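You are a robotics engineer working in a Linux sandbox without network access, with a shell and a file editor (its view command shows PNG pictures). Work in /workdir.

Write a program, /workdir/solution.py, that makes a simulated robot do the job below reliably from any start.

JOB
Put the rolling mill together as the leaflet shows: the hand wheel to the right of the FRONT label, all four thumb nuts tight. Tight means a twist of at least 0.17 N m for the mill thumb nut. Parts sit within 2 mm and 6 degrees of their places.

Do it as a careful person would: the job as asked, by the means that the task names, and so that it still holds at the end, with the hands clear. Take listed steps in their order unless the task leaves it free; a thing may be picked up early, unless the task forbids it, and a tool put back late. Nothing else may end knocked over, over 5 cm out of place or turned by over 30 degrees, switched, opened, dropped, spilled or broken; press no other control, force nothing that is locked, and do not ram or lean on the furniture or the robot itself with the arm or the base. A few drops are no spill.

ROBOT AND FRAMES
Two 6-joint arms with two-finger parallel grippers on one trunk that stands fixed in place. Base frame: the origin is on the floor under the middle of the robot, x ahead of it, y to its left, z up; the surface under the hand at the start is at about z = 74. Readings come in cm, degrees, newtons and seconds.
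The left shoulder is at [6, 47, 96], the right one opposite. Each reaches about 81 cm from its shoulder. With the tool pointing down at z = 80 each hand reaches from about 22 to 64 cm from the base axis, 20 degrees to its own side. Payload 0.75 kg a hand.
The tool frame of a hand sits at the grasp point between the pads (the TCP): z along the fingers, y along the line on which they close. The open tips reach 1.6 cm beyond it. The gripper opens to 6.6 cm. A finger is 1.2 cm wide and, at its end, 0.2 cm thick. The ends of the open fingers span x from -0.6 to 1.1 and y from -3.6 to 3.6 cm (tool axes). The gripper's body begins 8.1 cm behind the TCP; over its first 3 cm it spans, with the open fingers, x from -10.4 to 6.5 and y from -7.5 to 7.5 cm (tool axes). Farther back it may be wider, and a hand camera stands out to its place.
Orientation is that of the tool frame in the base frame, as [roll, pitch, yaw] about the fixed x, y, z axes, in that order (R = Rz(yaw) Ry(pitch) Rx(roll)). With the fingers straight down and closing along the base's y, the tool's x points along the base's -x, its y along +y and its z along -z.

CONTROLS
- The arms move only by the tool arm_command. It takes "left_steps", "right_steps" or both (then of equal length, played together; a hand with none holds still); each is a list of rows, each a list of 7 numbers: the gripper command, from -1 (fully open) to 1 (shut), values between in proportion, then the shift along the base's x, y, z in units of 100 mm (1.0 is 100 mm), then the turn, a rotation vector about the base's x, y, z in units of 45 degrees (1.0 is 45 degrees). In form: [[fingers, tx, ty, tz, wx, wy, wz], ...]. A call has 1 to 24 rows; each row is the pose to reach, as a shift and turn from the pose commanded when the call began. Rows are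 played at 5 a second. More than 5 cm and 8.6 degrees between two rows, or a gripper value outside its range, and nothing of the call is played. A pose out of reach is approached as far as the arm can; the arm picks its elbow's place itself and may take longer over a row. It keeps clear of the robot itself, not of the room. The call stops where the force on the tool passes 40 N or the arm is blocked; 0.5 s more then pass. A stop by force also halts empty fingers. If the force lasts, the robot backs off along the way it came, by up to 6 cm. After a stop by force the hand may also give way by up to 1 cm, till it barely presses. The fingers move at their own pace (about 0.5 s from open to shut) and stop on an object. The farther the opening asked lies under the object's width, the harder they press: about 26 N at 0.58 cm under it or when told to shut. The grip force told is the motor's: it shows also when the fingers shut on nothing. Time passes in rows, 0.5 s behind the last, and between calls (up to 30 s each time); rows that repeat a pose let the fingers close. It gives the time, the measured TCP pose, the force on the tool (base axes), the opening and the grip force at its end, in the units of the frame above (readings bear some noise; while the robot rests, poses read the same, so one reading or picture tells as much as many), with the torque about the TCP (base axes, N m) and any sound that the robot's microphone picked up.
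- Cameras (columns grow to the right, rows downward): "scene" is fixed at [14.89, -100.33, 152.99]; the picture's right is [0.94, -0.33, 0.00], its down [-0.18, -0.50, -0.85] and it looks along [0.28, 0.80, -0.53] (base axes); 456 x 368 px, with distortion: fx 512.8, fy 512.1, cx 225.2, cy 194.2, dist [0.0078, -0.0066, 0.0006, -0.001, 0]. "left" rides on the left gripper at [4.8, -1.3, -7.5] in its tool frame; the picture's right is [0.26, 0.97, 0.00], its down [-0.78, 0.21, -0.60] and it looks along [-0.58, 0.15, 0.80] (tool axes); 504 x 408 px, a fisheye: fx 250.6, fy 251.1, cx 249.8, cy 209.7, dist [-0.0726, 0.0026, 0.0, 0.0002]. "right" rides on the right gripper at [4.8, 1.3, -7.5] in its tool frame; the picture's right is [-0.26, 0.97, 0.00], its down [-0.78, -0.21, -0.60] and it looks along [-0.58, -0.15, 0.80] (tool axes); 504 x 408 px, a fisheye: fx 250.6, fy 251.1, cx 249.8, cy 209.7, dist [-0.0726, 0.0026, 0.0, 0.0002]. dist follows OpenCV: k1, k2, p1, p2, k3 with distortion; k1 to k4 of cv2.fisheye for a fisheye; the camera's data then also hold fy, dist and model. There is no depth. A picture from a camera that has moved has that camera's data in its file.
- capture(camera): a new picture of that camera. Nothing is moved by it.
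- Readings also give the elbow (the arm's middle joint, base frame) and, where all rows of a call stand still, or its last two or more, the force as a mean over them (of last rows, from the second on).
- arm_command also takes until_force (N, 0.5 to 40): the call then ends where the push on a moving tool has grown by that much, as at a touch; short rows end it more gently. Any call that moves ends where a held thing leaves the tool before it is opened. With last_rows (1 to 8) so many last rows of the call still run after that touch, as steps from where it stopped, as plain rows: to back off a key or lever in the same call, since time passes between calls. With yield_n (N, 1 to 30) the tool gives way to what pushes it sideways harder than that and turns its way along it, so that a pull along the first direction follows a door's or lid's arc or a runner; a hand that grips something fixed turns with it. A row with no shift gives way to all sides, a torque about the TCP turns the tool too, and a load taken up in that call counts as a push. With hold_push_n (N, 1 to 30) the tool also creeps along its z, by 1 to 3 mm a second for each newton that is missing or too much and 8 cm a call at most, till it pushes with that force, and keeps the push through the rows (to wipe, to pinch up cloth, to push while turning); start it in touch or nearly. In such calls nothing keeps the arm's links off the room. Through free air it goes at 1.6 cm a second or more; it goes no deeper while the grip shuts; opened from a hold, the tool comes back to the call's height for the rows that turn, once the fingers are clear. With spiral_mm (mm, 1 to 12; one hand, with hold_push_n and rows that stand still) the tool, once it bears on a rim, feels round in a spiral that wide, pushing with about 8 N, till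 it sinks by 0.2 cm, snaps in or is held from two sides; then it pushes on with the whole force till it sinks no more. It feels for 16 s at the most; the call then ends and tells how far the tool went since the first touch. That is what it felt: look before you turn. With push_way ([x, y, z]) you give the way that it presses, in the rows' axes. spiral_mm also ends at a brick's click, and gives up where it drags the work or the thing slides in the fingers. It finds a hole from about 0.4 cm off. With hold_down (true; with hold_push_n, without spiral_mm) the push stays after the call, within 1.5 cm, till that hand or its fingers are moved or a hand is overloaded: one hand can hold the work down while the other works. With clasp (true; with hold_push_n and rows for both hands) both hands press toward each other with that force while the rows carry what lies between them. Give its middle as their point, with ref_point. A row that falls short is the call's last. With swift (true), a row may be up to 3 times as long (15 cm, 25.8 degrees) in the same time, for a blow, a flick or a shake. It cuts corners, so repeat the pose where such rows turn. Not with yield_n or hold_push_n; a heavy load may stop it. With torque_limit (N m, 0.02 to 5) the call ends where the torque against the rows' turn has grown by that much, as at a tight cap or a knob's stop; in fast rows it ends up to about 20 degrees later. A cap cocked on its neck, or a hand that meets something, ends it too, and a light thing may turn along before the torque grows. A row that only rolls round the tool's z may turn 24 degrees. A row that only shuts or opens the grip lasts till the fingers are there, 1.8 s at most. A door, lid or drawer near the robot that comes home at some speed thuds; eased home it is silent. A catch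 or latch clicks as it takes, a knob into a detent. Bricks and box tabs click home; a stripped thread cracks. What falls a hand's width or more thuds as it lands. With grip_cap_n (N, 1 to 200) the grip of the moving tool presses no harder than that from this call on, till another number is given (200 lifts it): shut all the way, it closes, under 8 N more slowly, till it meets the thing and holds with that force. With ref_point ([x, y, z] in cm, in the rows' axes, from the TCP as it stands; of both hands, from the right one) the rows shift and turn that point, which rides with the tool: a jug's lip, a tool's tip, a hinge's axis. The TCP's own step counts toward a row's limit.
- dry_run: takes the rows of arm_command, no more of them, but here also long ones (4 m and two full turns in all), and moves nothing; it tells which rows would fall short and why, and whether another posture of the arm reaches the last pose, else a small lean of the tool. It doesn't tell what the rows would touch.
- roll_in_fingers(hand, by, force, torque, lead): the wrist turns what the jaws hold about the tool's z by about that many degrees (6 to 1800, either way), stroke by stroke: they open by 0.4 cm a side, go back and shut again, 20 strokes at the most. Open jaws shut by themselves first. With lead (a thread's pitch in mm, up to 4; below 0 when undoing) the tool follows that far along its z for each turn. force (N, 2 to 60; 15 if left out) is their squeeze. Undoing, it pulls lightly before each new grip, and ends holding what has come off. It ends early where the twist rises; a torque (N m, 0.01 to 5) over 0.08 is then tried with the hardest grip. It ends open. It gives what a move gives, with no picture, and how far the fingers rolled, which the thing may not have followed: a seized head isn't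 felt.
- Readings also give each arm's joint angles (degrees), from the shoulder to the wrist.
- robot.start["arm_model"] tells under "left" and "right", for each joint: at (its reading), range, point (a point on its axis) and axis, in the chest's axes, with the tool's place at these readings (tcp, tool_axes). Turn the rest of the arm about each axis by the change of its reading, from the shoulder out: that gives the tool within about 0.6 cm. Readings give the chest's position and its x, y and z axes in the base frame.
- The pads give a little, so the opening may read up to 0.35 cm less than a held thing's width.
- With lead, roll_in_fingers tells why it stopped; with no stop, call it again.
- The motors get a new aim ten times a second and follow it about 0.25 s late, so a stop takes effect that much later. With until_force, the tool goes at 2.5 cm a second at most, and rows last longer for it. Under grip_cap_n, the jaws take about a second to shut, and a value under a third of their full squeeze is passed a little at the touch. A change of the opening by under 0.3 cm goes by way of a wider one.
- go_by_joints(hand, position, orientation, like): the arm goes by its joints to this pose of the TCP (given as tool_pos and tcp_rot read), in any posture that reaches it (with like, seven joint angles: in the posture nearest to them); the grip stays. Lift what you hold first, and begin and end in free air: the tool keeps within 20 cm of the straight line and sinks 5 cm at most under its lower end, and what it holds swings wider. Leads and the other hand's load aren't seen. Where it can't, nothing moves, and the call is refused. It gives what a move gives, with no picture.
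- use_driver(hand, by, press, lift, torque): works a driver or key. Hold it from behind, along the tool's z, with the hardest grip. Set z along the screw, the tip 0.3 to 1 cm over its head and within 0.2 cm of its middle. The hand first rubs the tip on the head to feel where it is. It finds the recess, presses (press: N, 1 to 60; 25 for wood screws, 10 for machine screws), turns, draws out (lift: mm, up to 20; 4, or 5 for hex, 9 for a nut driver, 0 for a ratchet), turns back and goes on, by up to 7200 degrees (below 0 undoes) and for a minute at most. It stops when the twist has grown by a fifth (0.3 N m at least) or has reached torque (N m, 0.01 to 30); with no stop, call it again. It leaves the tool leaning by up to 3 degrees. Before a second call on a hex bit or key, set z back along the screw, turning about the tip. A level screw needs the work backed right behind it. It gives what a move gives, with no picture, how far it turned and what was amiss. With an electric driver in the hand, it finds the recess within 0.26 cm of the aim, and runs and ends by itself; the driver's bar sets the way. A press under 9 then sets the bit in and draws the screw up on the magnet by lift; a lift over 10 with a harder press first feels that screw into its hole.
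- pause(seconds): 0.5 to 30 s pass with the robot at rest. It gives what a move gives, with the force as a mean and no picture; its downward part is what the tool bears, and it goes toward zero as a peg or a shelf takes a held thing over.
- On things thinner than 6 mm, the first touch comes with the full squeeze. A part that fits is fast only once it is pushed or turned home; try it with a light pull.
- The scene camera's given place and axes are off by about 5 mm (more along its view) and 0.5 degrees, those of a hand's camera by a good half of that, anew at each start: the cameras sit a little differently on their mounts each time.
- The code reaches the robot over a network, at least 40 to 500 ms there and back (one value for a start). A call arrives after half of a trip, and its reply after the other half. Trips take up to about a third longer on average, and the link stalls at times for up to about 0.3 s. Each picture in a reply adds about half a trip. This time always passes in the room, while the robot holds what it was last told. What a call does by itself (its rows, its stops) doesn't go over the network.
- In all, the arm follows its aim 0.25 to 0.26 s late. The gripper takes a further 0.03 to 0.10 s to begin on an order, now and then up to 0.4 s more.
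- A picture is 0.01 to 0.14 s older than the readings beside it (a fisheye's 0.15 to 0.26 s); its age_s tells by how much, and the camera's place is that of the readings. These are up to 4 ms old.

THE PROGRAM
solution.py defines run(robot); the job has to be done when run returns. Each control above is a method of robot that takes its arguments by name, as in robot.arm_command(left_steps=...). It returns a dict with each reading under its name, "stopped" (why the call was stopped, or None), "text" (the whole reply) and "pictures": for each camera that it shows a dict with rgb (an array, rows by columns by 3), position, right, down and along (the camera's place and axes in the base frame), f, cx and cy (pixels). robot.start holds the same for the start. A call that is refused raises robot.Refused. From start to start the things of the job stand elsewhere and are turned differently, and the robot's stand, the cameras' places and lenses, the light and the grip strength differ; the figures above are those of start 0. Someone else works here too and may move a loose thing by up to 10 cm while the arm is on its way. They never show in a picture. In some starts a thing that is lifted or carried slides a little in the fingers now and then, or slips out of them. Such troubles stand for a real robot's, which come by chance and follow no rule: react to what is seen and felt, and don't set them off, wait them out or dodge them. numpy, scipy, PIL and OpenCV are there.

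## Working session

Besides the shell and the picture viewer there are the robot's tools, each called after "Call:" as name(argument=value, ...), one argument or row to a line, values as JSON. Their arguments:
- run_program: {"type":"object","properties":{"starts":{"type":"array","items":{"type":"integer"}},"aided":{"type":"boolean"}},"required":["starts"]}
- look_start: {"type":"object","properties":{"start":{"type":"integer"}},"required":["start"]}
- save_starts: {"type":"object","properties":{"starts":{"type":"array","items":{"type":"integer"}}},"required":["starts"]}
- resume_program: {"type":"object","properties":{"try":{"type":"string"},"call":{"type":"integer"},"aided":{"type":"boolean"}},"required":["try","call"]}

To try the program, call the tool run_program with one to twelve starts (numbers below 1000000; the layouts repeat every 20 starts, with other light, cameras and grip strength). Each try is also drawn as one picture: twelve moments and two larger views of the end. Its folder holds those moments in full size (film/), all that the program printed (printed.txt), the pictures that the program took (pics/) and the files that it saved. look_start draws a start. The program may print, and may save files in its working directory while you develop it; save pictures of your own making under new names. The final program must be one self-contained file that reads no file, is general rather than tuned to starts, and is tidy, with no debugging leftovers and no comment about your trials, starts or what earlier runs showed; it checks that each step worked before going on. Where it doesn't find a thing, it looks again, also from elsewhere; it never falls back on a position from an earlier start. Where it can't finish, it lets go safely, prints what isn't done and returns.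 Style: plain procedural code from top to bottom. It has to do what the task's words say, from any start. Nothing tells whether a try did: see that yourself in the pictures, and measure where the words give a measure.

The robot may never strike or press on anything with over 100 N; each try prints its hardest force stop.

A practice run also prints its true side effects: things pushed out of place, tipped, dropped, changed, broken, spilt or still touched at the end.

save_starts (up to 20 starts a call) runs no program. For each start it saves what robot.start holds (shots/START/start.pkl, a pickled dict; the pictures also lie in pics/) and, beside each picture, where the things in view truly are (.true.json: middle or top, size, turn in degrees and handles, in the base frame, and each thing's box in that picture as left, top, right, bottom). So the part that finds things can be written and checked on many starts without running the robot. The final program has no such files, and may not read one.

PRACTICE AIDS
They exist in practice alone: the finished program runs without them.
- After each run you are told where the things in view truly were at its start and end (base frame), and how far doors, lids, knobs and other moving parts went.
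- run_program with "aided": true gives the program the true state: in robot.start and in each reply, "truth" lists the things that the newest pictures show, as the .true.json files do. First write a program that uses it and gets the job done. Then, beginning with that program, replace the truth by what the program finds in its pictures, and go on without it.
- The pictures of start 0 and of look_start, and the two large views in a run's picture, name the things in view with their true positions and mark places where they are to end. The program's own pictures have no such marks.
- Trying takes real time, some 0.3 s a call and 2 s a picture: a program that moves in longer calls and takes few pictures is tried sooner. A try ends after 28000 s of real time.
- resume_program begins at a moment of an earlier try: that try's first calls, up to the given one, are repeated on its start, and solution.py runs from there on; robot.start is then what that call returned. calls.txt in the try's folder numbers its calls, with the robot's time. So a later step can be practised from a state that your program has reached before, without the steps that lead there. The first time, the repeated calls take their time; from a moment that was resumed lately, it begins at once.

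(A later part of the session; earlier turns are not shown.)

```bash
cd /workdir && cat src/p6_room.py src/p7_sight.py src/p8_find.py
```

```text
# ---------------------------------------------------------------- keeping clear of things

FINGER = [faces_of(solid).astype(np.float32) for solid in finger_solids(0)[::2]]
HOUSINGS = [box((-10.4, 6.5), (-7.5, 7.5), (-22, -8.1)), box((3.3, 6.8), (-3, 3), (-9, -7.7))]


def nearest(points, faces):
    """Roughly the least distance from points to convex solids, negative inside."""
    planes = np.vstack(faces).astype(np.float32)
    first = np.cumsum([0] + [len(f) for f in faces[:-1]])
    return np.maximum.reduceat(planes[:, :3] @ points.T.astype(np.float32) + planes[:, 3:], first).min(initial=9.0)


def obstacles(without=None):
    """Points on everything that stands on the bench."""
    standing = [part for part in parts if part is not without and not part['hand']]
    return np.vstack([np.zeros((0, 3))] + [apply(part['pose'], SHAPES[part['kind']]['cloud']) for part in standing])


def inside_board(points):
    """How far points lie inside the edge of the board, seen from above."""
    flat = apply(inv(state['home']), points)[..., :2]
    return np.minimum(flat - BOARD_SPAN[:, 0], BOARD_SPAN[:, 1] - flat).min(-1)


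def floor_under(points):
    return np.where(inside_board(points) > -0.4, BOARD, TABLE)


def clearance(tools, gaps, points):
    """Room between points and the fingers, body and camera of the hand, for a tool pose or an array of them."""
    tools, gaps = np.reshape(tools, (-1, 4, 4)).astype(np.float32), np.reshape(gaps, (-1, 1))
    away, room = length(points - tools[:, :3, 3].mean(0)), np.full(len(tools), 3.0)
    far, local = (tools[:, :3, :3].swapaxes(1, 2) @ (np.float32(chosen).T - tools[:, :3, 3:])
                  for chosen in (points[(away > 5) & (away < 24)][::2], points[away < 10]))
    for corners in np.float32(HOUSINGS):
        outside = abs(far - corners.mean(0)[:, None]) - np.ptp(corners, axis=0)[:, None] / 2
        room = np.minimum(room, outside.max(1).min(1, initial=3.0))
    local[:, 1] = abs(local[:, 1]) - gaps / 2
    near = np.nonzero((abs(local[:, 0]) < 5) & (abs(local[:, 1] - 1.3) < 3.6) & (abs(local[:, 2] + 3) < 7))
    distances = np.full(local[:, 0].shape, 3.0, np.float32)
    distances[near] = np.minimum(*((f[:, :3] @ local[near[0], :, near[1]].T + f[:, 3:]).max(0) for f in FINGER))
    return np.minimum(room, distances.min(1, initial=3.0))


def travel(hand, T):
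    """Goes up, across as low as is clear, and down to the tool pose T."""
    start, points, load = tool(hand), obstacles(), arms[hand]['load']

    def clear(q):
        S = tool_at(hand, q)
        if load and nearest(apply(inv(S @ load['held']), points), SHAPES[load['kind']]['faces']) < 2.0:
            return False
        return clearance(S, OPEN, points)[0] > 2.0 and S[2, 3] > BOARD + 5

    for level in range(81, 103, 3):
        a, b = (raised(S, max(0, level - S[2, 3])) for S in (start, T))
        across = rows_between(hand, joints_at(hand, a), joints_at(hand, b), 2.5)
        if all(clear(q) for q in across[:-1]):
            break
    up, down = (line_of(hand, S, E, 3.5) if abs(S - E).max() > 0.1 else [] for S, E in ((start, a), (b, T)))
    follow(hand, up + across[-1:] + down)


def park(hand):
    T = hanging(hand, SHOULDER[hand] + [25, 3 * SIDE[hand], 3])
    if length((tool(hand) - T)[:3, 3]) > 4:
        travel(hand, T)


# ---------------------------------------------------------------- seeing where things are

def look(hand):
    view = make_view(hand, state['robot'].capture(camera=hand)['pictures'][hand], joints(hand), gap_of(hand))
    arms[hand]['lens'] = view['lens']
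    view['n'] = BASE[0] + len(LOG)  # dev
    return view


def camera_of(view):
    return tool_at(view['hand'], view['q']) @ arms[view['hand']]['eye']


def screens_in(view, things):
    back = inv(camera_of(view))
    return [f for thing in things for f in faces_in(back @ thing['pose'], SHAPES[thing['kind']]['faces'])]


def neighbours(point, without=None):
    """The things that may stand in the way of a view of a point."""
    return [part for part in parts if part is not without and part['kind'] != 'board'
            and length(part['pose'][:2, 3] - point[:2]) < (9 if part['seat'] is None else 25)]


def locate(view, kind, guess, slack, radius=0.0, others=()):
    """Fits a part that lies within radius of a guessed pose, perhaps behind other things."""
    camera, form, screens = camera_of(view), SHAPES[kind], screens_in(view, others)
    seen = inv(camera) @ guess
    starts = [seen] + [match(view, form, seen, radius, screens)[1]] if radius else [seen]
    reaches = (12, 7, 4, 3, 2) if radius > 1 and length(form['corners']).max() > 5 else (6, 4, 3, 2)
    result = max((fit(view, form, seen, slack, screens, reaches, start) for start in starts), key=lambda r: r['score'])
    DRAW.append(({'rgb': view['rgb'], 'lens': view['lens'], 'n': view.get('n')}, result))  # dev
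    return {**result, 'pose': camera @ result['pose']}


def calibrate_arms(sightings, mill):
    """Finds the arms' errors and the pose of the frame, which stands level on the board, from views of it."""
    spread = np.tile(np.r_[np.array([0.7, 0.5, 0.5, 2, 2, 2]) * DEG, 0.5, 0.5, 0.5], 2)
    for _ in range(4):
        rows = [np.eye(18, 21) / spread[:, None]]
        wanted = [-np.r_[arms['left']['error'], arms['right']['error']] / spread]
        for hand, q, seen, slack in sightings:
            miss, rates = miss_of(hand, q, mill @ inv(seen), seen[:3, 3])
            J = np.zeros((6, 21))
            J[:, np.arange(9) + 9 * (hand == 'right')], J[:, 18:] = np.c_[rates, np.eye(6, 3)], -np.eye(6)[:, [0, 1, 5]]
            W = np.linalg.inv(np.linalg.cholesky(slack + slack_of(0.06, 0.12))) @ np.kron(np.eye(2), mill[:3, :3].T)
            W = W / (1 + np.sum((W @ miss) ** 2) / 12) ** 0.25
            rows.append(W @ J)
            wanted.append(W @ miss)
        step = np.linalg.lstsq(np.vstack(rows), np.concatenate(wanted), rcond=None)[0]
        arms['left']['error'], arms['right']['error'] = arms['left']['error'] + step[:9], arms['right']['error'] + step[9:18]
        mill = pose(mill[:3, 3] + [*step[18:20], 0], turn(Z * step[20]) @ mill[:3, :3])
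    state['residual'] = np.std(np.concatenate(wanted))  # dev
    return mill


# ---------------------------------------------------------------- finding the parts

COUNTS = {'wheel': 1, 'yoke': 1, 'handle': 1, 'gear': 2, 'cap': 2, 'bronze': 2, 'nut': 4, 'double': 2, 'roller': 1}
# For each kind: its telltale paint, the height over the table and the spread at which that shows, and where on it.
SIGNS = {'frame': (GREEN, 2.0, 4.0, 0), 'wheel': (RED, 4.0, 1.0, -7), 'roller': (STEEL, 4.0, 2.0, 0),
         'yoke': (GREEN, 2.0, 3.5, 0), 'handle': (RED, 4.0, 1.8, 0), 'gear': (IRON, 1.5, 1.5, 0),
         'cap': (BLUE, 2.0, 1.0, 0), 'bronze': (BRONZE, 1.4, 1.0, 0), 'double': (BRASS, 2.0, 1.0, 0),
         'nut': (BRASS, 1.6, 0.8, 0)}
# The turn about its upright axis, in degrees, after which a part looks the same again.
PERIODS = {'frame': 180, 'wheel': 360, 'roller': 180, 'yoke': 180, 'handle': 180, 'gear': 22.5, 'cap': 180,
           'bronze': 180, 'double': 180, 'nut': 15}
BLOCKS = ('bronze', 'double', 'cap')
ROLLERS = ('wheel', 'roller')
FALLEN = [turn(w * DEG) for w in (90 * X, 90 * Y, 180 * X)]
BENCH = np.stack(np.meshgrid(np.arange(20, 80, 0.4), np.arange(-50, 66, 0.4), indexing='ij'), -1)


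def shown(view, points, others=()):
    """Pixels of points in a view, and how well it shows them: not at all if hidden, the better the nearer."""
    seen = apply(inv(camera_of(view)), points)
    pixels = project(view['lens'], seen)
    column, row = np.clip(pixels.round().astype(int), 0, np.array(view['clear'].shape[::-1]) - 1).T
    worth = view['clear'][row, column] * (length(seen) < 48) * np.minimum(22 / length(seen), 1.5) ** 3
    worth[worth > 0] *= ~hidden(seen[worth > 0], view['fingers'] + screens_in(view, others))
    return pixels, worth


def spots_of(views, kind, others):
    """Places on the bench where the views agree on a part's paint, the likeliest first."""
    paint, height, spread, _ = SIGNS[kind]
    points = np.insert(BENCH, 2, TABLE + height, 2)
    votes, total = 0, 0.15
    for view in views:
        if 'worth' not in view:
            coarse = np.insert(BENCH[1::3, 1::3], 2, TABLE + 2, 2)
            worth = shown(view, coarse.reshape(-1, 3), others[:1])[1].reshape(coarse.shape[:2])
            view['worth'] = cv2.resize(worth, BENCH.shape[1::-1])
        pixels = project(view['lens'], apply(inv(camera_of(view)), points))
        votes, total = votes + view['worth'] * read_pixels(paint_map(view, paint, False), pixels), total + view['worth']
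    votes = votes / total / 255
    for other in others:
        corners = (apply(other['pose'], 1.1 * SHAPES[other['kind']]['corners'])[:, :2] - BENCH[0, 0]) / 0.4
        cv2.fillConvexPoly(votes, cv2.convexHull(corners[:, ::-1].round().astype(np.int32)), 0)
    votes = cv2.GaussianBlur(votes, (0, 0), spread / 0.4)
    reach = np.minimum(*(length(BENCH - SHOULDER[hand][:2]) for hand in SIDE))
    peaks = (votes == cv2.dilate(votes, np.ones((11, 11)))) & (votes > 0.04) & (reach < 77)
    return points[peaks][np.argsort(-votes[peaks])]


def stances(kind, fallen=False):
    """The ways in which a part may lie, as rotations."""
    step = 7.5 if kind == 'gear' else 15
    leans = [np.eye(3)] + [turn(20 * DEG * w) for w in (X, -X, Y, -Y) if kind in BLOCKS]
    if not fallen:
        return [turn(Z * yaw * DEG) @ R for R in leans for yaw in np.arange(0, PERIODS[kind], step)]
    return [turn(Z * yaw * DEG) @ R for R in FALLEN[:2 if kind == 'double' else 3]
            for yaw in np.arange(0, PERIODS[kind] if kind == 'double' or R[2, 2] < -0.5 else 360, 15)]


def refine_over(views, kind, T, slack, others):
    """Fits a part to several views in turn. Returns its pose and how well they bear it out."""
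    scores = []
    for view in views + views:
        camera = camera_of(view)
        result = fit(view, SHAPES[kind], inv(camera) @ T, slack, screens_in(view, others),
                     (5, 3, 2) if len(scores) < len(views) else (2,))
        T, slack = camera @ result['pose'], result['slack'] + slack_of(0.1, 0.5)
        scores.append(result['score'])
    return np.mean(scores[len(views):]), T


def recognise(views, kind, spot, rotations, others):
    """The best pose of a part at a spot, out of the given rotations, and its score."""
    around = spot + 1.5 * SIGNS[kind][2] * np.array([X, -X, Y, -Y, 0 * Z])
    worth = [np.prod(shown(view, around, others)[1] + 0.02) for view in views]
    views = [views[k] for k in np.argsort(worth)[::-1][:3] if worth[k] >= 1e-4 * max(worth)]
    camera, screens, tries = camera_of(views[0]), screens_in(views[0], others), []
    radius = 3.5 if kind == 'roller' else 0.5 + 0.6 * SIGNS[kind][2]
    for R in rotations:
        height = SIGNS[kind][1] if kind in ROLLERS else 0.6 - (SHAPES[kind]['corners'] @ R[2]).min()
        guess = pose((*spot[:2], TABLE + height), R) @ pose(-SIGNS[kind][3] * Y)
        score, seen = match(views[0], SHAPES[kind], inv(camera) @ guess, radius, screens)
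        ray = camera[:3, :3] @ seen[:3, 3]
        tries.append((score, pose(camera[:3, 3] + ray * (guess[2, 3] - camera[2, 3]) / ray[2], R)))
    tries = sorted(tries, key=lambda t: -t[0])[:2 + len(tries) // 20]
    return max((refine_over(views, kind, T, slack_of(0.6, 10), others) for _, T in tries), key=lambda t: t[0])


def grounded(kind, T):
    """The pose of a part that seems to be just over or under the ground, moved onto it."""
    points = apply(T, SHAPES[kind]['cloud'])
    gap = (points[:, 2] - np.where(inside_board(points) > 0.3, BOARD, TABLE)).min()
    return raised(T, -gap) if abs(gap) < 0.6 and kind not in ROLLERS else T


def overlap(a, b):
    """Whether two parts would take up the same room."""
    return any(nearest(apply(inv(p['pose']) @ q['pose'], SHAPES[q['kind']]['cloud']), SHAPES[p['kind']]['faces']) < -0.3
               for p, q in ((a, b), (b, a)))


def new_part(kind, T, seat=None):
    return {'kind': kind, 'pose': T, 'seat': seat, 'hand': None}


def forget(part):
    parts[:] = [other for other in parts if other is not part]


def identify(views, kind, spot):
    """The score and pose of a part at a spot, upright or fallen over."""
    others = neighbours(spot)
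    score, T = recognise(views, kind, spot, stances(kind), others)
    if kind in BLOCKS and score < 0.55 or kind in ('nut', 'gear') and score < 0.3 and state['dropped']:
        fallen_score, fallen = recognise(views, kind, spot, stances(kind, True), others)
        if fallen_score > score + 0.04:
            return fallen_score - 0.04, fallen
    return score, T


def look_at(point, height, views=()):
    """Takes a view of a point from about that height, and from another side than the given views."""
    points, others, choices = obstacles(), neighbours(point), []
    around = point + 0.25 * height * np.array([X, -X, Y, -Y]) + 2 * Z
    hand = min(SIDE, key=lambda h: length(point - SHOULDER[h]))
    fingers = faces_in(inv(arms[hand]['eye']), map(faces_of, finger_solids(OPEN)))
    inward = unit((SHOULDER[hand] - point) * [1, 1, 0])
    for back, rise, lean, spin in itertools.product((0, 7, 14), (0, 5, 10), (0, 20, 35), (-100, -50, 0, 50, 100)):
        T = hanging(hand, point + back * inward + (height + rise) * Z, lean, spin)
        view = {**arms[hand], 'hand': hand, 'q': joints_at(hand, T), 'fingers': fingers}
        if within_limits(view['q']) and clearance(T, OPEN, points)[0] > 2.0:
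            apart = min([length((camera_of(view) - camera_of(other))[:3, 3]) for other in views] + [8])
            choices.append(((0.01 + shown(view, around, others)[1].min()) * (1 + apart) ** 2, T))
    if not choices:
        raise Trouble('there is no place to look from')
    park(OTHER[hand])
    arms[hand]['gap'] = OPEN
    travel(hand, max(choices, key=lambda choice: choice[0])[1])
    return look(hand)


def missing(kind):
    return COUNTS[kind] - sum(part['kind'] == kind for part in parts)


def find_parts(views, closer):
    """Adds the missing parts that the views show. With closer, doubtful spots get a closer look."""
    for kind in filter(missing, COUNTS):
        known = [part for part in parts if part['kind'] != 'board']
        spots = [*apply(state['home'], CRADLES[:1])] * (kind == 'roller')
        spots += [spot for spot in spots_of(views, kind, known) if inside_board(spot) > -22]
        for spot in spots[:missing(kind) + (1 if closer else 4)]:
            if not missing(kind):
                break
            close = [look_at(spot, 7)] if closer else []
            score, T = identify(close + [look_at(spot, 7, close)] if closer else views, kind, spot)
            note('  find', kind, closer, round(score, 2), brief(T))  # dev
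            part = new_part(kind, grounded(kind, T))
            if score > (0.28 if closer else 0.33) and not any(overlap(part, other) for other in neighbours(spot)):
                parts.append(part)


def find_frame(views):
    """Finds the frame, and with its help the errors of the arms and the tint of each camera."""
    tries = [recognise([view], 'frame', spot, stances('frame'), ()) for spot in spots_of(views, 'frame', [])[:2]
             for view in sorted(views, key=lambda v: -np.count_nonzero(shown(v, SHAPES['frame']['cloud'] + spot)[1]))[:3]]
    score, T = max(tries, key=lambda t: t[0], default=(0, None))
    if score < 0.3:
        raise Trouble('the frame was not found')
    mill, sightings = pose((*T[:2, 3], BOARD), turn(Z * heading(T[:, 0]))), []
    for view in sorted(views, key=lambda v: -shown(v, apply(mill, SHAPES['frame']['cloud']))[1].sum()):
        found = locate(view, 'frame', mill, slack_of(1.5, 4), 2.4)
        if found['score'] > 0.35 and found['count'] > 40:
            seen = inv(tool_at(view['hand'], view['q'])) @ found['pose']
            sightings.append((view['hand'], view['q'], seen, found['slack']))
            mill = calibrate_arms(sightings, mill)
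    note('frame', round(score, 2), len(sightings), round(state['residual'], 2), brief(mill))  # dev
    if any(sum(sighting[0] == hand for sighting in sightings) < 3 for hand in SIDE):
        raise Trouble('the frame was not seen well enough')
    return mill


def colours_at(views, points, others):
    """The colours that the views show at points."""
    pairs = [shown(view, points, others) for view in views]
    return np.vstack([read_pixels(view['rgb'], pixels[None])[0][worth > 0] for view, (pixels, worth) in zip(views, pairs)])


def label_side(mill):
    """The frame's pose with the FRONT label, which is lighter than the paint beside it, at its front."""
    mill = mill if mill[0, 0] > 0 else mill @ spun(np.pi * Z)
    hand = min(SIDE, key=lambda h: length(mill[:3, 3] - SHOULDER[h]))
    park(OTHER[hand])
    travel(hand, mill @ pose((-15, 0, 16), turn(160 * DEG * Y)))
    view = look(hand)
    label, beside = (colours_at([view], apply(mill, [(-6.3, s * y, 0.6) for y in np.linspace(*ys, 10) for s in (1, -1)]), ())
                     for ys in ((0.2, 2.6), (3.7, 6.5)))
    note('label', len(label), len(beside), label[:, 0].mean() / beside[:, 0].mean())  # dev
    bare = min(len(label), len(beside)) > 5 and label[:, 0].mean() < 1.15 * beside[:, 0].mean()
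    return mill @ spun(np.pi * Z) if bare else mill


# Tool position, lean and spin of the left hand for the views of the bench. The right hand mirrors them.
ROUND = (((36, 43, 96), -5, 0), ((51, 42, 96), 0, 50), ((59, 27, 97), 15, 70), ((46, 27, 95), -8, 20),
         ((49, 13, 96), 12, -30), ((52, 9, 95), 25, 120), ((40, 8, 95), 0, 0), ((32, 14, 95), -10, -40),
         ((33, 28, 95), -12, 30))


def look_round(extra_spin=0):
    views = []
    for hand, side in SIDE.items():
        park(OTHER[hand])
        arms[hand]['gap'] = OPEN
        for position, lean, spin in ROUND:
            travel(hand, hanging(hand, np.array(position) * [1, -side, 1], lean, -side * (spin + extra_spin)))
            views.append(look(hand))
    return views


def survey():
    """Calibrates cameras and arms, and finds the frame and the loose parts."""
    parts.clear()
    for hand in SIDE:
        park(hand)
        shots = []
        for gap in (1.3, 3.3, OPEN):
            set_gap(hand, gap)
            shots.append((state['robot'].capture(camera=hand)['pictures'][hand], gap_of(hand)))
        arms[hand].update(eye=calibrate_eye(hand, shots), error=np.zeros(9))
    views = look_round(-15 * state['troubles'] % 45)
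    state['home'] = label_side(find_frame(views))
    parts.extend([new_part('frame', state['home'], pose()), new_part('board', state['home'])])
    bare = apply(state['home'], [(x, y, 0) for x in np.arange(-17, 12, 1.5) for y in (-14, -12, -10, 10, 12)])
    for hand in SIDE:
        colours = colours_at([view for view in views if view['hand'] == hand], bare, parts[:1])
        unclipped = colours[:, 0] <= max(240, np.percentile(colours[:, 0], 15))
        arms[hand]['tint'] = np.median(tint_of(colours[unclipped]), 0)
    for view in views:
        view['paints'].clear()
        del view['worth']
    find_parts(views, False)
    find_parts(views, True)


def find_below(views, kind, T):
    """Adds a part if the views show it at T or straight below that."""
    others = neighbours(T[:3, 3])
    camera, screens = camera_of(views[0]), screens_in(views[0], others)
    guesses = [raised(T, -drop) for drop in np.arange(0, T[2, 3] - TABLE, 0.4)]
    guesses.sort(key=lambda guess: -match(views[0], SHAPES[kind], inv(camera) @ guess, 0.3, screens)[0])
    score, T = max((refine_over(views, kind, guess, slack_of(0.3, 6), others) for guess in guesses[:4]), key=lambda t: t[0])
    note('below', kind, round(score, 2), brief(T))  # dev
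    if score > 0.36 and not any(overlap(new_part(kind, T), other) for other in others):
        parts.append(new_part(kind, T))


def search(kind):
    """Looks for a part that is not where it was: first around that place, then all over the bench."""
    if kind in state['last seen']:
        T = state['last seen'].pop(kind)
        on_mill = length((T - state['work'])[:2, 3]) < 8
        point = np.r_[T[:2, 3], BOARD + 10 * on_mill]
        views = [look_at(point, 9)]
        views.append(look_at(point, 14, views))
        find_below(views, kind, T)
        find_parts(views, False)
    if missing(kind):
        views = look_round(-20)
        find_parts(views, False)
        find_parts(views, True)
    if missing(kind):
        raise Trouble(f'a {kind} was not found')
```

```bash
cd /workdir && cat src/p9_plan.py src/pb_run.py src/x2.py; cat lg
```

```text
# ---------------------------------------------------------------- choosing grips
# A grip is the pose of the tool in a part's own axes. Where no one grip suits both the place where a part lies
# and its seat, the part is set down on the way and gripped anew, by either hand.

PLAY, LET_GO = 1.5, 0.6
REGRIP_COST = 4.0
HAND_CORNERS = np.vstack([blade[:4] for blade in finger_solids(3.5)[:2]] + HOUSINGS)


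def pinches(kind):
    """Where the fingertips may close on a part: point, closing direction, width, cost, and whether it will do to mount it."""
    def around(count):
        return [turn(Z * np.pi * k / count)[0] for k in range(count)]

    if kind in BLOCKS:
        heights = {'bronze': (-0.35,), 'double': (0.4, -0.4), 'cap': (0.55,)}[kind]
        square = [(z * Z, Y, 2.45, 0, True) for z in heights] + [((SHAPES[kind]['corners'][:, 2].max() - 0.8) * Z, X, 3.0, 1, False)]
        return square + [(point, turn(25 * DEG * w) @ axis, width + 0.7, cost + 3, False)
                         for point, axis, width, cost, _ in square for w in np.vstack([np.eye(3), -np.eye(3)]) if not w @ axis]
    if kind in ROLLERS:
        return [(-0.7 * (kind == 'wheel') * Y, turn(a * DEG * Y) @ X, 3.0, 0, True) for a in range(-30, 31, 6)]
    return {'yoke': [(-1.1 * Z, X, 3.0, 0, True)] + [(0.2 * Z, axis, 0.7, 5, False) for axis in around(6)],
            'nut': [(-0.1 * Z, axis, 2.35, 0, True) for axis in around(8)],
            'gear': [(0.35 * Z, axis, 2.0, 0, True) for axis in around(8)],
            'handle': [(-0.7 * Z, turn(a * DEG * Z) @ Y, 1.6, abs(a) / 10, not a) for a in (0, -20, 20)],
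            'frame': [(np.array([-3.9, y, 4.0]), Y, 1.8, 0, True) for y in (4.2, -4.2)]}[kind]


@functools.cache
def grips_of(kind):
    """All grips on a part, with their widths, their costs and whether they will do to mount it."""
    rows = []
    for point, axis, width, cost, exact in pinches(kind):
        for closing, angle in itertools.product((axis, -axis), np.arange(0, 360, 5)):
            along = turn(closing * angle * DEG) @ unit(closing * closing[2] - Z)
            rows.append((pose(point, np.c_[np.cross(closing, along), closing, along]) @ pose(-TIPS), width, cost, exact))
    grips, widths, costs, exact = (np.array(column) for column in zip(*rows))
    room = clearance(grips, widths + PLAY, SHAPES[kind]['cloud'])
    return [column[room > 0.1] for column in (grips, widths, costs + 4 * np.maximum(0.4 - room, 0), exact)]


def reach_costs(hand, tools, easy_lean):
    """How awkward each of an array of tool poses is, leaving aside other things: infinitely so if out of reach."""
    costs = np.full(len(tools), np.inf)
    wrists = tools[:, :3, 3] - HAND * tools[:, :3, 2] - SHOULDER[hand]
    down = np.flatnonzero((tools[:, 2, 2] < -0.45) & (length(wrists) < 61.5))
    if len(down):
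        T = tools[down]
        q, above = joints_at(hand, T), joints_at(hand, raised(T, 4))
        corners = HAND_CORNERS @ T[:, :3, :3].swapaxes(1, 2) + T[:, None, :3, 3]
        room = (corners[..., 2] - floor_under(corners)).min(1)
        cost = ((np.pi - tilt_of(T)) / (easy_lean * DEG)) ** 2 + 0.5 * (q[:, 5] / np.pi) ** 2 + 3 * np.maximum(0.35 - room, 0)
        cost += 1.5 * ~within_limits(q, np.array([5, 1, 8, 10, 8, 15]))
        costs[down] = np.where(within_limits(q) & within_limits(above, -3) & (room > 0), cost, np.inf)
    return costs


def footprint(kind, T):
    return apply(T, SHAPES[kind]['cloud'])[:, :2]


def is_small(part):
    """Whether a part is loose and easily moved out of the way."""
    return part['seat'] is None and part['kind'] not in ('board', 'yoke', *ROLLERS)


def rests_for(part, rotations):
    """Places on the board, or on the bench beside it, where a part can be set down, with their costs."""
    corners = SHAPES[part['kind']]['corners']
    radius = length(corners[:, :2]).max()
    spots = apply(state['home'], [(x, y, 0) for x in np.arange(0.75 * radius - 18, 10, 1.5) for y in np.arange(-28, 43, 1.5)])
    costs = 0.02 * (length(spots - part['pose'][:3, 3]) + length(spots - state['work'][:3, 3]))
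    room = cKDTree(state['lane']).query(spots[:, :2])[0] - radius
    for other in parts:
        if other is not part:
            apart = cKDTree(footprint(other['kind'], other['pose'])).query(spots[:, :2])[0] - radius
            yields = (apart < 1.2) & (is_small(other) and not is_small(part))
            costs, room = costs + REGRIP_COST * yields, np.where(yields, room, np.minimum(room, apart))
    costs += 0.6 * np.maximum(4 - room, 0)
    free = (room > 1.4 - 0.1 * radius) & ((inside_board(spots) > 0.75 * radius + 1.2) | (inside_board(spots) < -radius - 0.8))
    chosen = []
    for k in np.argsort(costs):
        if free[k] and all(length(spots[k] - spots[j]) > 4 for j in chosen):
            chosen.append(k)
    return [(pose((*spots[k, :2], floor_under(spots[k]) - (corners @ R[2]).min()), R), costs[k])
            for k in chosen[:40] for R in rotations]


def lyings(part):
    """The rotations in which to set a part down. One that has fallen over may need to lie on another side first."""
    sides = [np.eye(3)] + (FALLEN[:2] + [R.T for R in FALLEN] if tilt_of(part['pose']) > 50 * DEG else [])
    return [turn(Z * yaw * DEG) @ R for R in sides for yaw in np.arange(0, 360, 30)]


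def plan(part, seats, aside=False):
    """The hand, the grip, its width and the pose to bring a part to next, and the seat if that pose is one of the seats.

    With aside, the part is only to be set down out of the frame's lane."""
    kind = part['kind']
    grips, widths, own, exact = grips_of(kind)
    hands, count = list(SIDE), len(grips)
    points = obstacles(part)
    later = np.vstack([points, apply(state['work'], SHAPES['frame']['cloud'])]) if aside else points

    def costs_at(T, easy_lean):
        return np.concatenate([reach_costs(hand, T @ grips, easy_lean) + own / 2 for hand in hands]).astype(np.float32)

    def check(k):
        around = later if k else points
        if k > len(seats):
            around = around[length(around - places[k][:3, 3]) > length(SHAPES[kind]['corners']).max()]
        usable = np.flatnonzero(costs[k] < np.inf)
        gaps = widths[usable % count] + (LET_GO if 0 < k <= len(seats) else PLAY)
        room = clearance(places[k] @ grips[usable % count], gaps, around)
        costs[k, usable] += np.where(room > 0.05, 4 * np.maximum(0.6 - room, 0), np.inf)
        checked.add(k)

    def cheapest():
        """The cost of the best chain of moves, its first grip and its first goal."""
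        while True:
            choices, onward = [], np.where(np.isnan(extras), 0, np.inf).astype(np.float32)
            for _ in range(4):
                total = costs + onward[:, None]
                holding = total.min(0)
                choices.append((holding, total.argmin(0), (costs + holding).argmin(1)))
                onward = np.where(np.isnan(extras), np.inf, (costs + holding).min(1) + extras)
            totals = [(costs[0] + holding).min() for holding, _, _ in choices]
            moves = int(np.argmin(totals[aside:])) + aside
            chain = [0]
            for _, goals, best_grips in choices[moves::-1]:
                chain.append(goals[best_grips[chain[-1]]])
            if totals[moves] == np.inf or checked.issuperset(chain):
                return totals[moves], choices[moves][2][0], chain[1]
            check(next(k for k in chain if k not in checked))

    places = [part['pose']] + [state['work'] @ seat for seat in seats]
    extras = np.float32([np.inf] + [np.nan] * len(seats))
    costs = np.array([costs_at(places[0], 35)] + [np.where(np.tile(exact, 2), costs_at(T, 18), np.inf) for T in places[1:]])
    checked = set(range(1, len(places))) if aside else set()
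    cost, grip, goal = cheapest()
    if cost > REGRIP_COST + 1 + costs[0].min():
        rests = rests_for(part, lyings(part))
        places += [T for T, _ in rests]
        extras = np.float32(np.r_[extras, [REGRIP_COST + extra for _, extra in rests]])
        costs = np.vstack([costs] + [costs_at(T, 35) for T, _ in rests])
        cost, grip, goal = cheapest()
    note('plan', kind, brief(part['pose']), 'cost %.1f' % cost, hands[grip // count], 'seat' if goal <= len(seats) else brief(places[goal]), 'lean %.0f %.0f' % tuple(180 - tilt_of(places[k] @ grips[grip % count]) / DEG for k in (0, goal)), widths[grip % count], len(checked))  # dev
    if cost == np.inf:
        raise Trouble(f'there is no way to grip the {kind}')
    seat = seats[goal - 1] if goal <= len(seats) else None
    return hands[grip // count], grips[grip % count], widths[grip % count], places[goal], seat


def lane_to(T):
    """The ground that the frame passes over on its way to T."""
    base = footprint('frame', parts[0]['pose'])[SHAPES['frame']['cloud'][:, 2] < 0.3]
    return np.vstack([base + share * (T - parts[0]['pose'])[:2, 3] for share in np.linspace(0, 1, 12)])


def work_place():
    """The nearest place on the board where a hand can come straight down on every stud of the frame."""
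    fixed = cKDTree(np.vstack([footprint(p['kind'], p['pose']) for p in parts if p['kind'] in ('board', *ROLLERS)]))
    choices = []
    for x, y in itertools.product(np.arange(-14, 1), np.arange(-14, 15)):
        T = state['home'] @ pose((x, y, 0))
        studs = apply(T, np.insert(STUDS, 2, 0, 1))
        reach = min(length((studs - SHOULDER[hand])[:, :2]).max() for hand in SIDE)
        choices.append((5 * max(reach - 56.3, 0) + np.hypot(x, y), T))
    return next((T for _, T in sorted(choices, key=lambda c: c[0]) if fixed.query(lane_to(T))[0].min() > 1.8), state['home'])


def spins(position, count, axis=Z):
    return [pose(position, turn(axis * 2 * np.pi * k / count)) for k in range(count)]


def flips(seats):
    return seats + [seat @ spun(np.pi * X) for seat in seats]


# The steps of the leaflet: the part, the poses in the mill that are all the same to it, and the heights over them
# at which it may catch on the mill. A nut's seat here is where its thread takes.
STEPS = ([('bronze', spins((0, y, 4.2), 2), (7.1,)) for y in (-4.2, 4.2)]
         + [('wheel', [seat for seat in spins((0, 0, 4.95), 60, Y) if seat[2, 2] > 0.75], (6.6, 1.3))]
         + [('double', flips(spins((0, y, 6.52), 2)), (5.5, 1.3)) for y in (-4.2, 4.2)]
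         + [('roller', [seat for seat in spins((0, 0, 8.05), 60, Y) if seat[2, 2] > 0.75], (3.5, 1.3))]
         + [('cap', spins((0, y, 9.25), 2), (2.4, 1.3)) for y in (-4.2, 4.2)]
         + [('yoke', spins((0, 0, 11.87), 2), (2.2,))]
         + [('nut', spins((*stud, 12.7), 16), (0.7,)) for stud in STUDS]
         + [('gear', [seat @ spun(Z * np.pi / 16) for seat in spins((0, y, 12.5), 16)], (1.75,)) for y in (-4.2, 4.2)]
         + [('handle', spins((0, 0, 13.97), 4)[1::2], (1.75, 0.8))])


# ---------------------------------------------------------------- sliding the mill

def post_grip(goal):
    """The hand and the grip on a post with which to slide the mill to a goal."""
    grips, widths, _, _ = grips_of('frame')
    choices = []
    for hand in SIDE:
        costs = ((np.pi - tilt_of(grips) - 45 * DEG) / (10 * DEG)) ** 2 + 2 * (grips[:, 1, 3] * SIDE[hand] > 0)
        for T in (state['work'], goal):
            points = np.vstack([apply(part['pose'] if part['seat'] is None else T @ part['seat'], SHAPES[part['kind']]['cloud'])
                                for part in parts])
            room = np.minimum(*(clearance(T @ grips @ pose(-back * Z), widths + PLAY, points) for back in (0, 4)))
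            costs = costs + reach_costs(hand, T @ grips, 60) + np.where(room > 0.4, 0, np.inf)
        costs = costs + 0.2 * length(goal[:3, 3] - SHOULDER[hand])
        choices.append((costs.min(), hand, grips[costs.argmin()]))
    cost, hand, grip = min(choices, key=lambda choice: choice[0])
    note('post', cost, hand, brief(grip), 180 - tilt_of(grip) / DEG, [joints_at(hand, T @ grip) // DEG for T in (state['work'], goal)])  # dev
    if cost == np.inf:
        raise Trouble('there is no way to grip the frame')
    return hand, grip


def shove(goal):
    """Slides the mill over the board to a goal. The arm gives under the load, so it is aimed ahead."""
    clear_ground(lane_to(goal))
    hand, grip = post_grip(goal)
    park(OTHER[hand])
    arms[hand]['gap'] = OPEN
    travel(hand, state['work'] @ grip @ pose(-5 * Z))
    see_mill(look(hand), 1.0)
    set_gap(hand, 1.8 + PLAY)
    start, ahead = state['work'] @ grip, np.zeros(3)
    slide(hand, start)
    settle(hand, start, TIPS, 0.15, 0.3)
    set_gap(hand, 0)
    step = step_of(inv(start) @ goal @ grip)
    for share in [*np.linspace(0, 1, int(length(step[:3]) / 2.5) + 2)[1:], 1, 1]:
        T = stepped(start, share * step)
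        follow(hand, [joints_at(hand, pose(ahead) @ T)], 0.8, free=False)
        behind = (apply(T, TIPS) - apply(tool(hand), TIPS)) * [1, 1, 0]
        ahead = np.clip(ahead + 0.7 * behind, -5, 5)
        note('  shove', behind[:2], brief(inv(T) @ tool(hand))[3:], state['reading'][hand + '_force'], gap_of(hand))  # dev
        if gap_of(hand) < 1.2 or share == 1 and length(behind) < 0.5:
            break
    follow(hand, [joints_at(hand, pose(-behind) @ T)], 1.5, free=False)
    move_mill(pose(-behind) @ T @ inv(grip))
    set_gap(hand, 1.8 + PLAY)
    slide(hand, tool(hand) @ pose(-5 * Z), free=False)
    regain_aim(hand)
    set_gap(hand, OPEN)
    view = look(hand)
    see_mill(view, 2.0)
    see_mill(view)
    note('SHOVED', brief(state['work']), brief(goal))  # dev
    if length((state['work'] - goal)[:2, 3]) > 2:
        raise Trouble('the mill did not slide far enough')


def fetch_mill():
    """Draws the frame within easy reach, if it is not."""
    goal = work_place()
    if length((state['work'] - goal)[:2, 3]) > 2:
        shove(goal)


def return_mill():
    if length((state['work'] - state['home'])[:2, 3]) > 2:
        shove(state['home'])


# ---------------------------------------------------------------- the job

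def recover():
    """Brings both hands into free air, empty."""
    state['lane'] = state['lane'][:0]
    for hand, arm in arms.items():
        if not arm['load'] and arm['gap'] < 2:
            set_gap(hand, gap_of(hand) + 1)
        if tool(hand)[2, 3] < BOARD + 17:
            slide(hand, raised(tool(hand), min(8, BOARD + 18 - tool(hand)[2, 3])), 1.5, free=False)
        regain_aim(hand)
        if arm['load']:
            set_down(arm['load'], arm['load']['taken'])


def attempt(action, *arguments):
    """Tries a step until it has worked. Tells whether it did."""
    for tries in range(6):
        try:
            if tries:
                recover()
            action(*arguments)
            return True
        except (Trouble, state['robot'].Refused) as trouble:
            state['troubles'] += 1
            note('TROUBLE', trouble)  # dev
            print(f'Trying again, because {trouble}.')
    return False


def run(robot):
    state.update({'robot': robot, 'reading': robot.start, 'troubles': 0, 'dropped': False, 'last seen': {},
                  'lane': np.zeros((0, 2))})
    for hand in SIDE:
        arms[hand] = {'error': np.zeros(9), 'lags': FIRST_LAGS, 'gap': OPEN, 'load': None, 'tint': BOARD_TINT}
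        lose_aim(hand)
        regain_aim(hand)
    work(0)


def work(first):
    mounts = [(f'mounting a {step[0]}', mount, *step) for step in STEPS]
    nuts = [('tightening a nut', tighten, STUDS[k]) for k in (0, 3, 1, 2)]
    jobs = [('finding the parts', survey), ('drawing the frame near', fetch_mill), *mounts[:-3], *nuts, *mounts[-3:],
            ('putting the mill back', return_mill)]
    for k, (_, *job) in enumerate(jobs):
        if k < first: continue  # dev
        if not attempt(*job):
            print('Not done: ' + ', '.join(name for name, *_ in jobs[k:]) + '.')
            note('GAVE UP', k)  # dev
            attempt(recover)
            break
        checkpoint(k)  # dev
    else:
        print('The mill is assembled.')
    for hand in SIDE:
        attempt(park, hand)
from truth import layout,KIND
def brief(T): return np.r_[T[:3,3],turn_of(T[:3,:3])/DEG]
def true_pose(t):
    k=t['kind']; return pose(np.array(t['centre'])+(k=='wheel')*.9*Y,turn(Z*(t['yaw']+(0 if k in('gear','handle') else 90))*DEG))
def true_F(s): return np.array([t['centre'] for t in layout(s) if t['kind']=='roller'][0])-[8.7,21,3.1]
def true_of(part):
    t=min((t for t in state.get('truth') or () if KIND.get(t['name'])==part['kind']),key=lambda t:length(t['centre']-part['pose'][:3,3]),default=None)
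    return t and (t['centre'],t['yaw'],t['tilt'])
#!/bin/bash
# lg RUN START [from-call to-call]
f=$(ls -d /workdir/runs/$(printf %03d $1)_start$2* | head -1)/out.txt
if [ -n "$3" ]; then awk -v a=$3 -v b=${4:-99999} '{ if (match($0,/^\[[0-9]+/)) n=substr($0,2,RLENGTH-1)+0; if (n>=a && n<=b) print }' $f; else grep -v -E "\] +(lower|held|mill|line|find|pick|down) " $f; fi | tr -s ' ' | sed 's/\[ /[/g; s/ \]/]/g; s/\([ [-]\)0\.\([0-9]\)/\1.\2/g' | cut -c1-220
```

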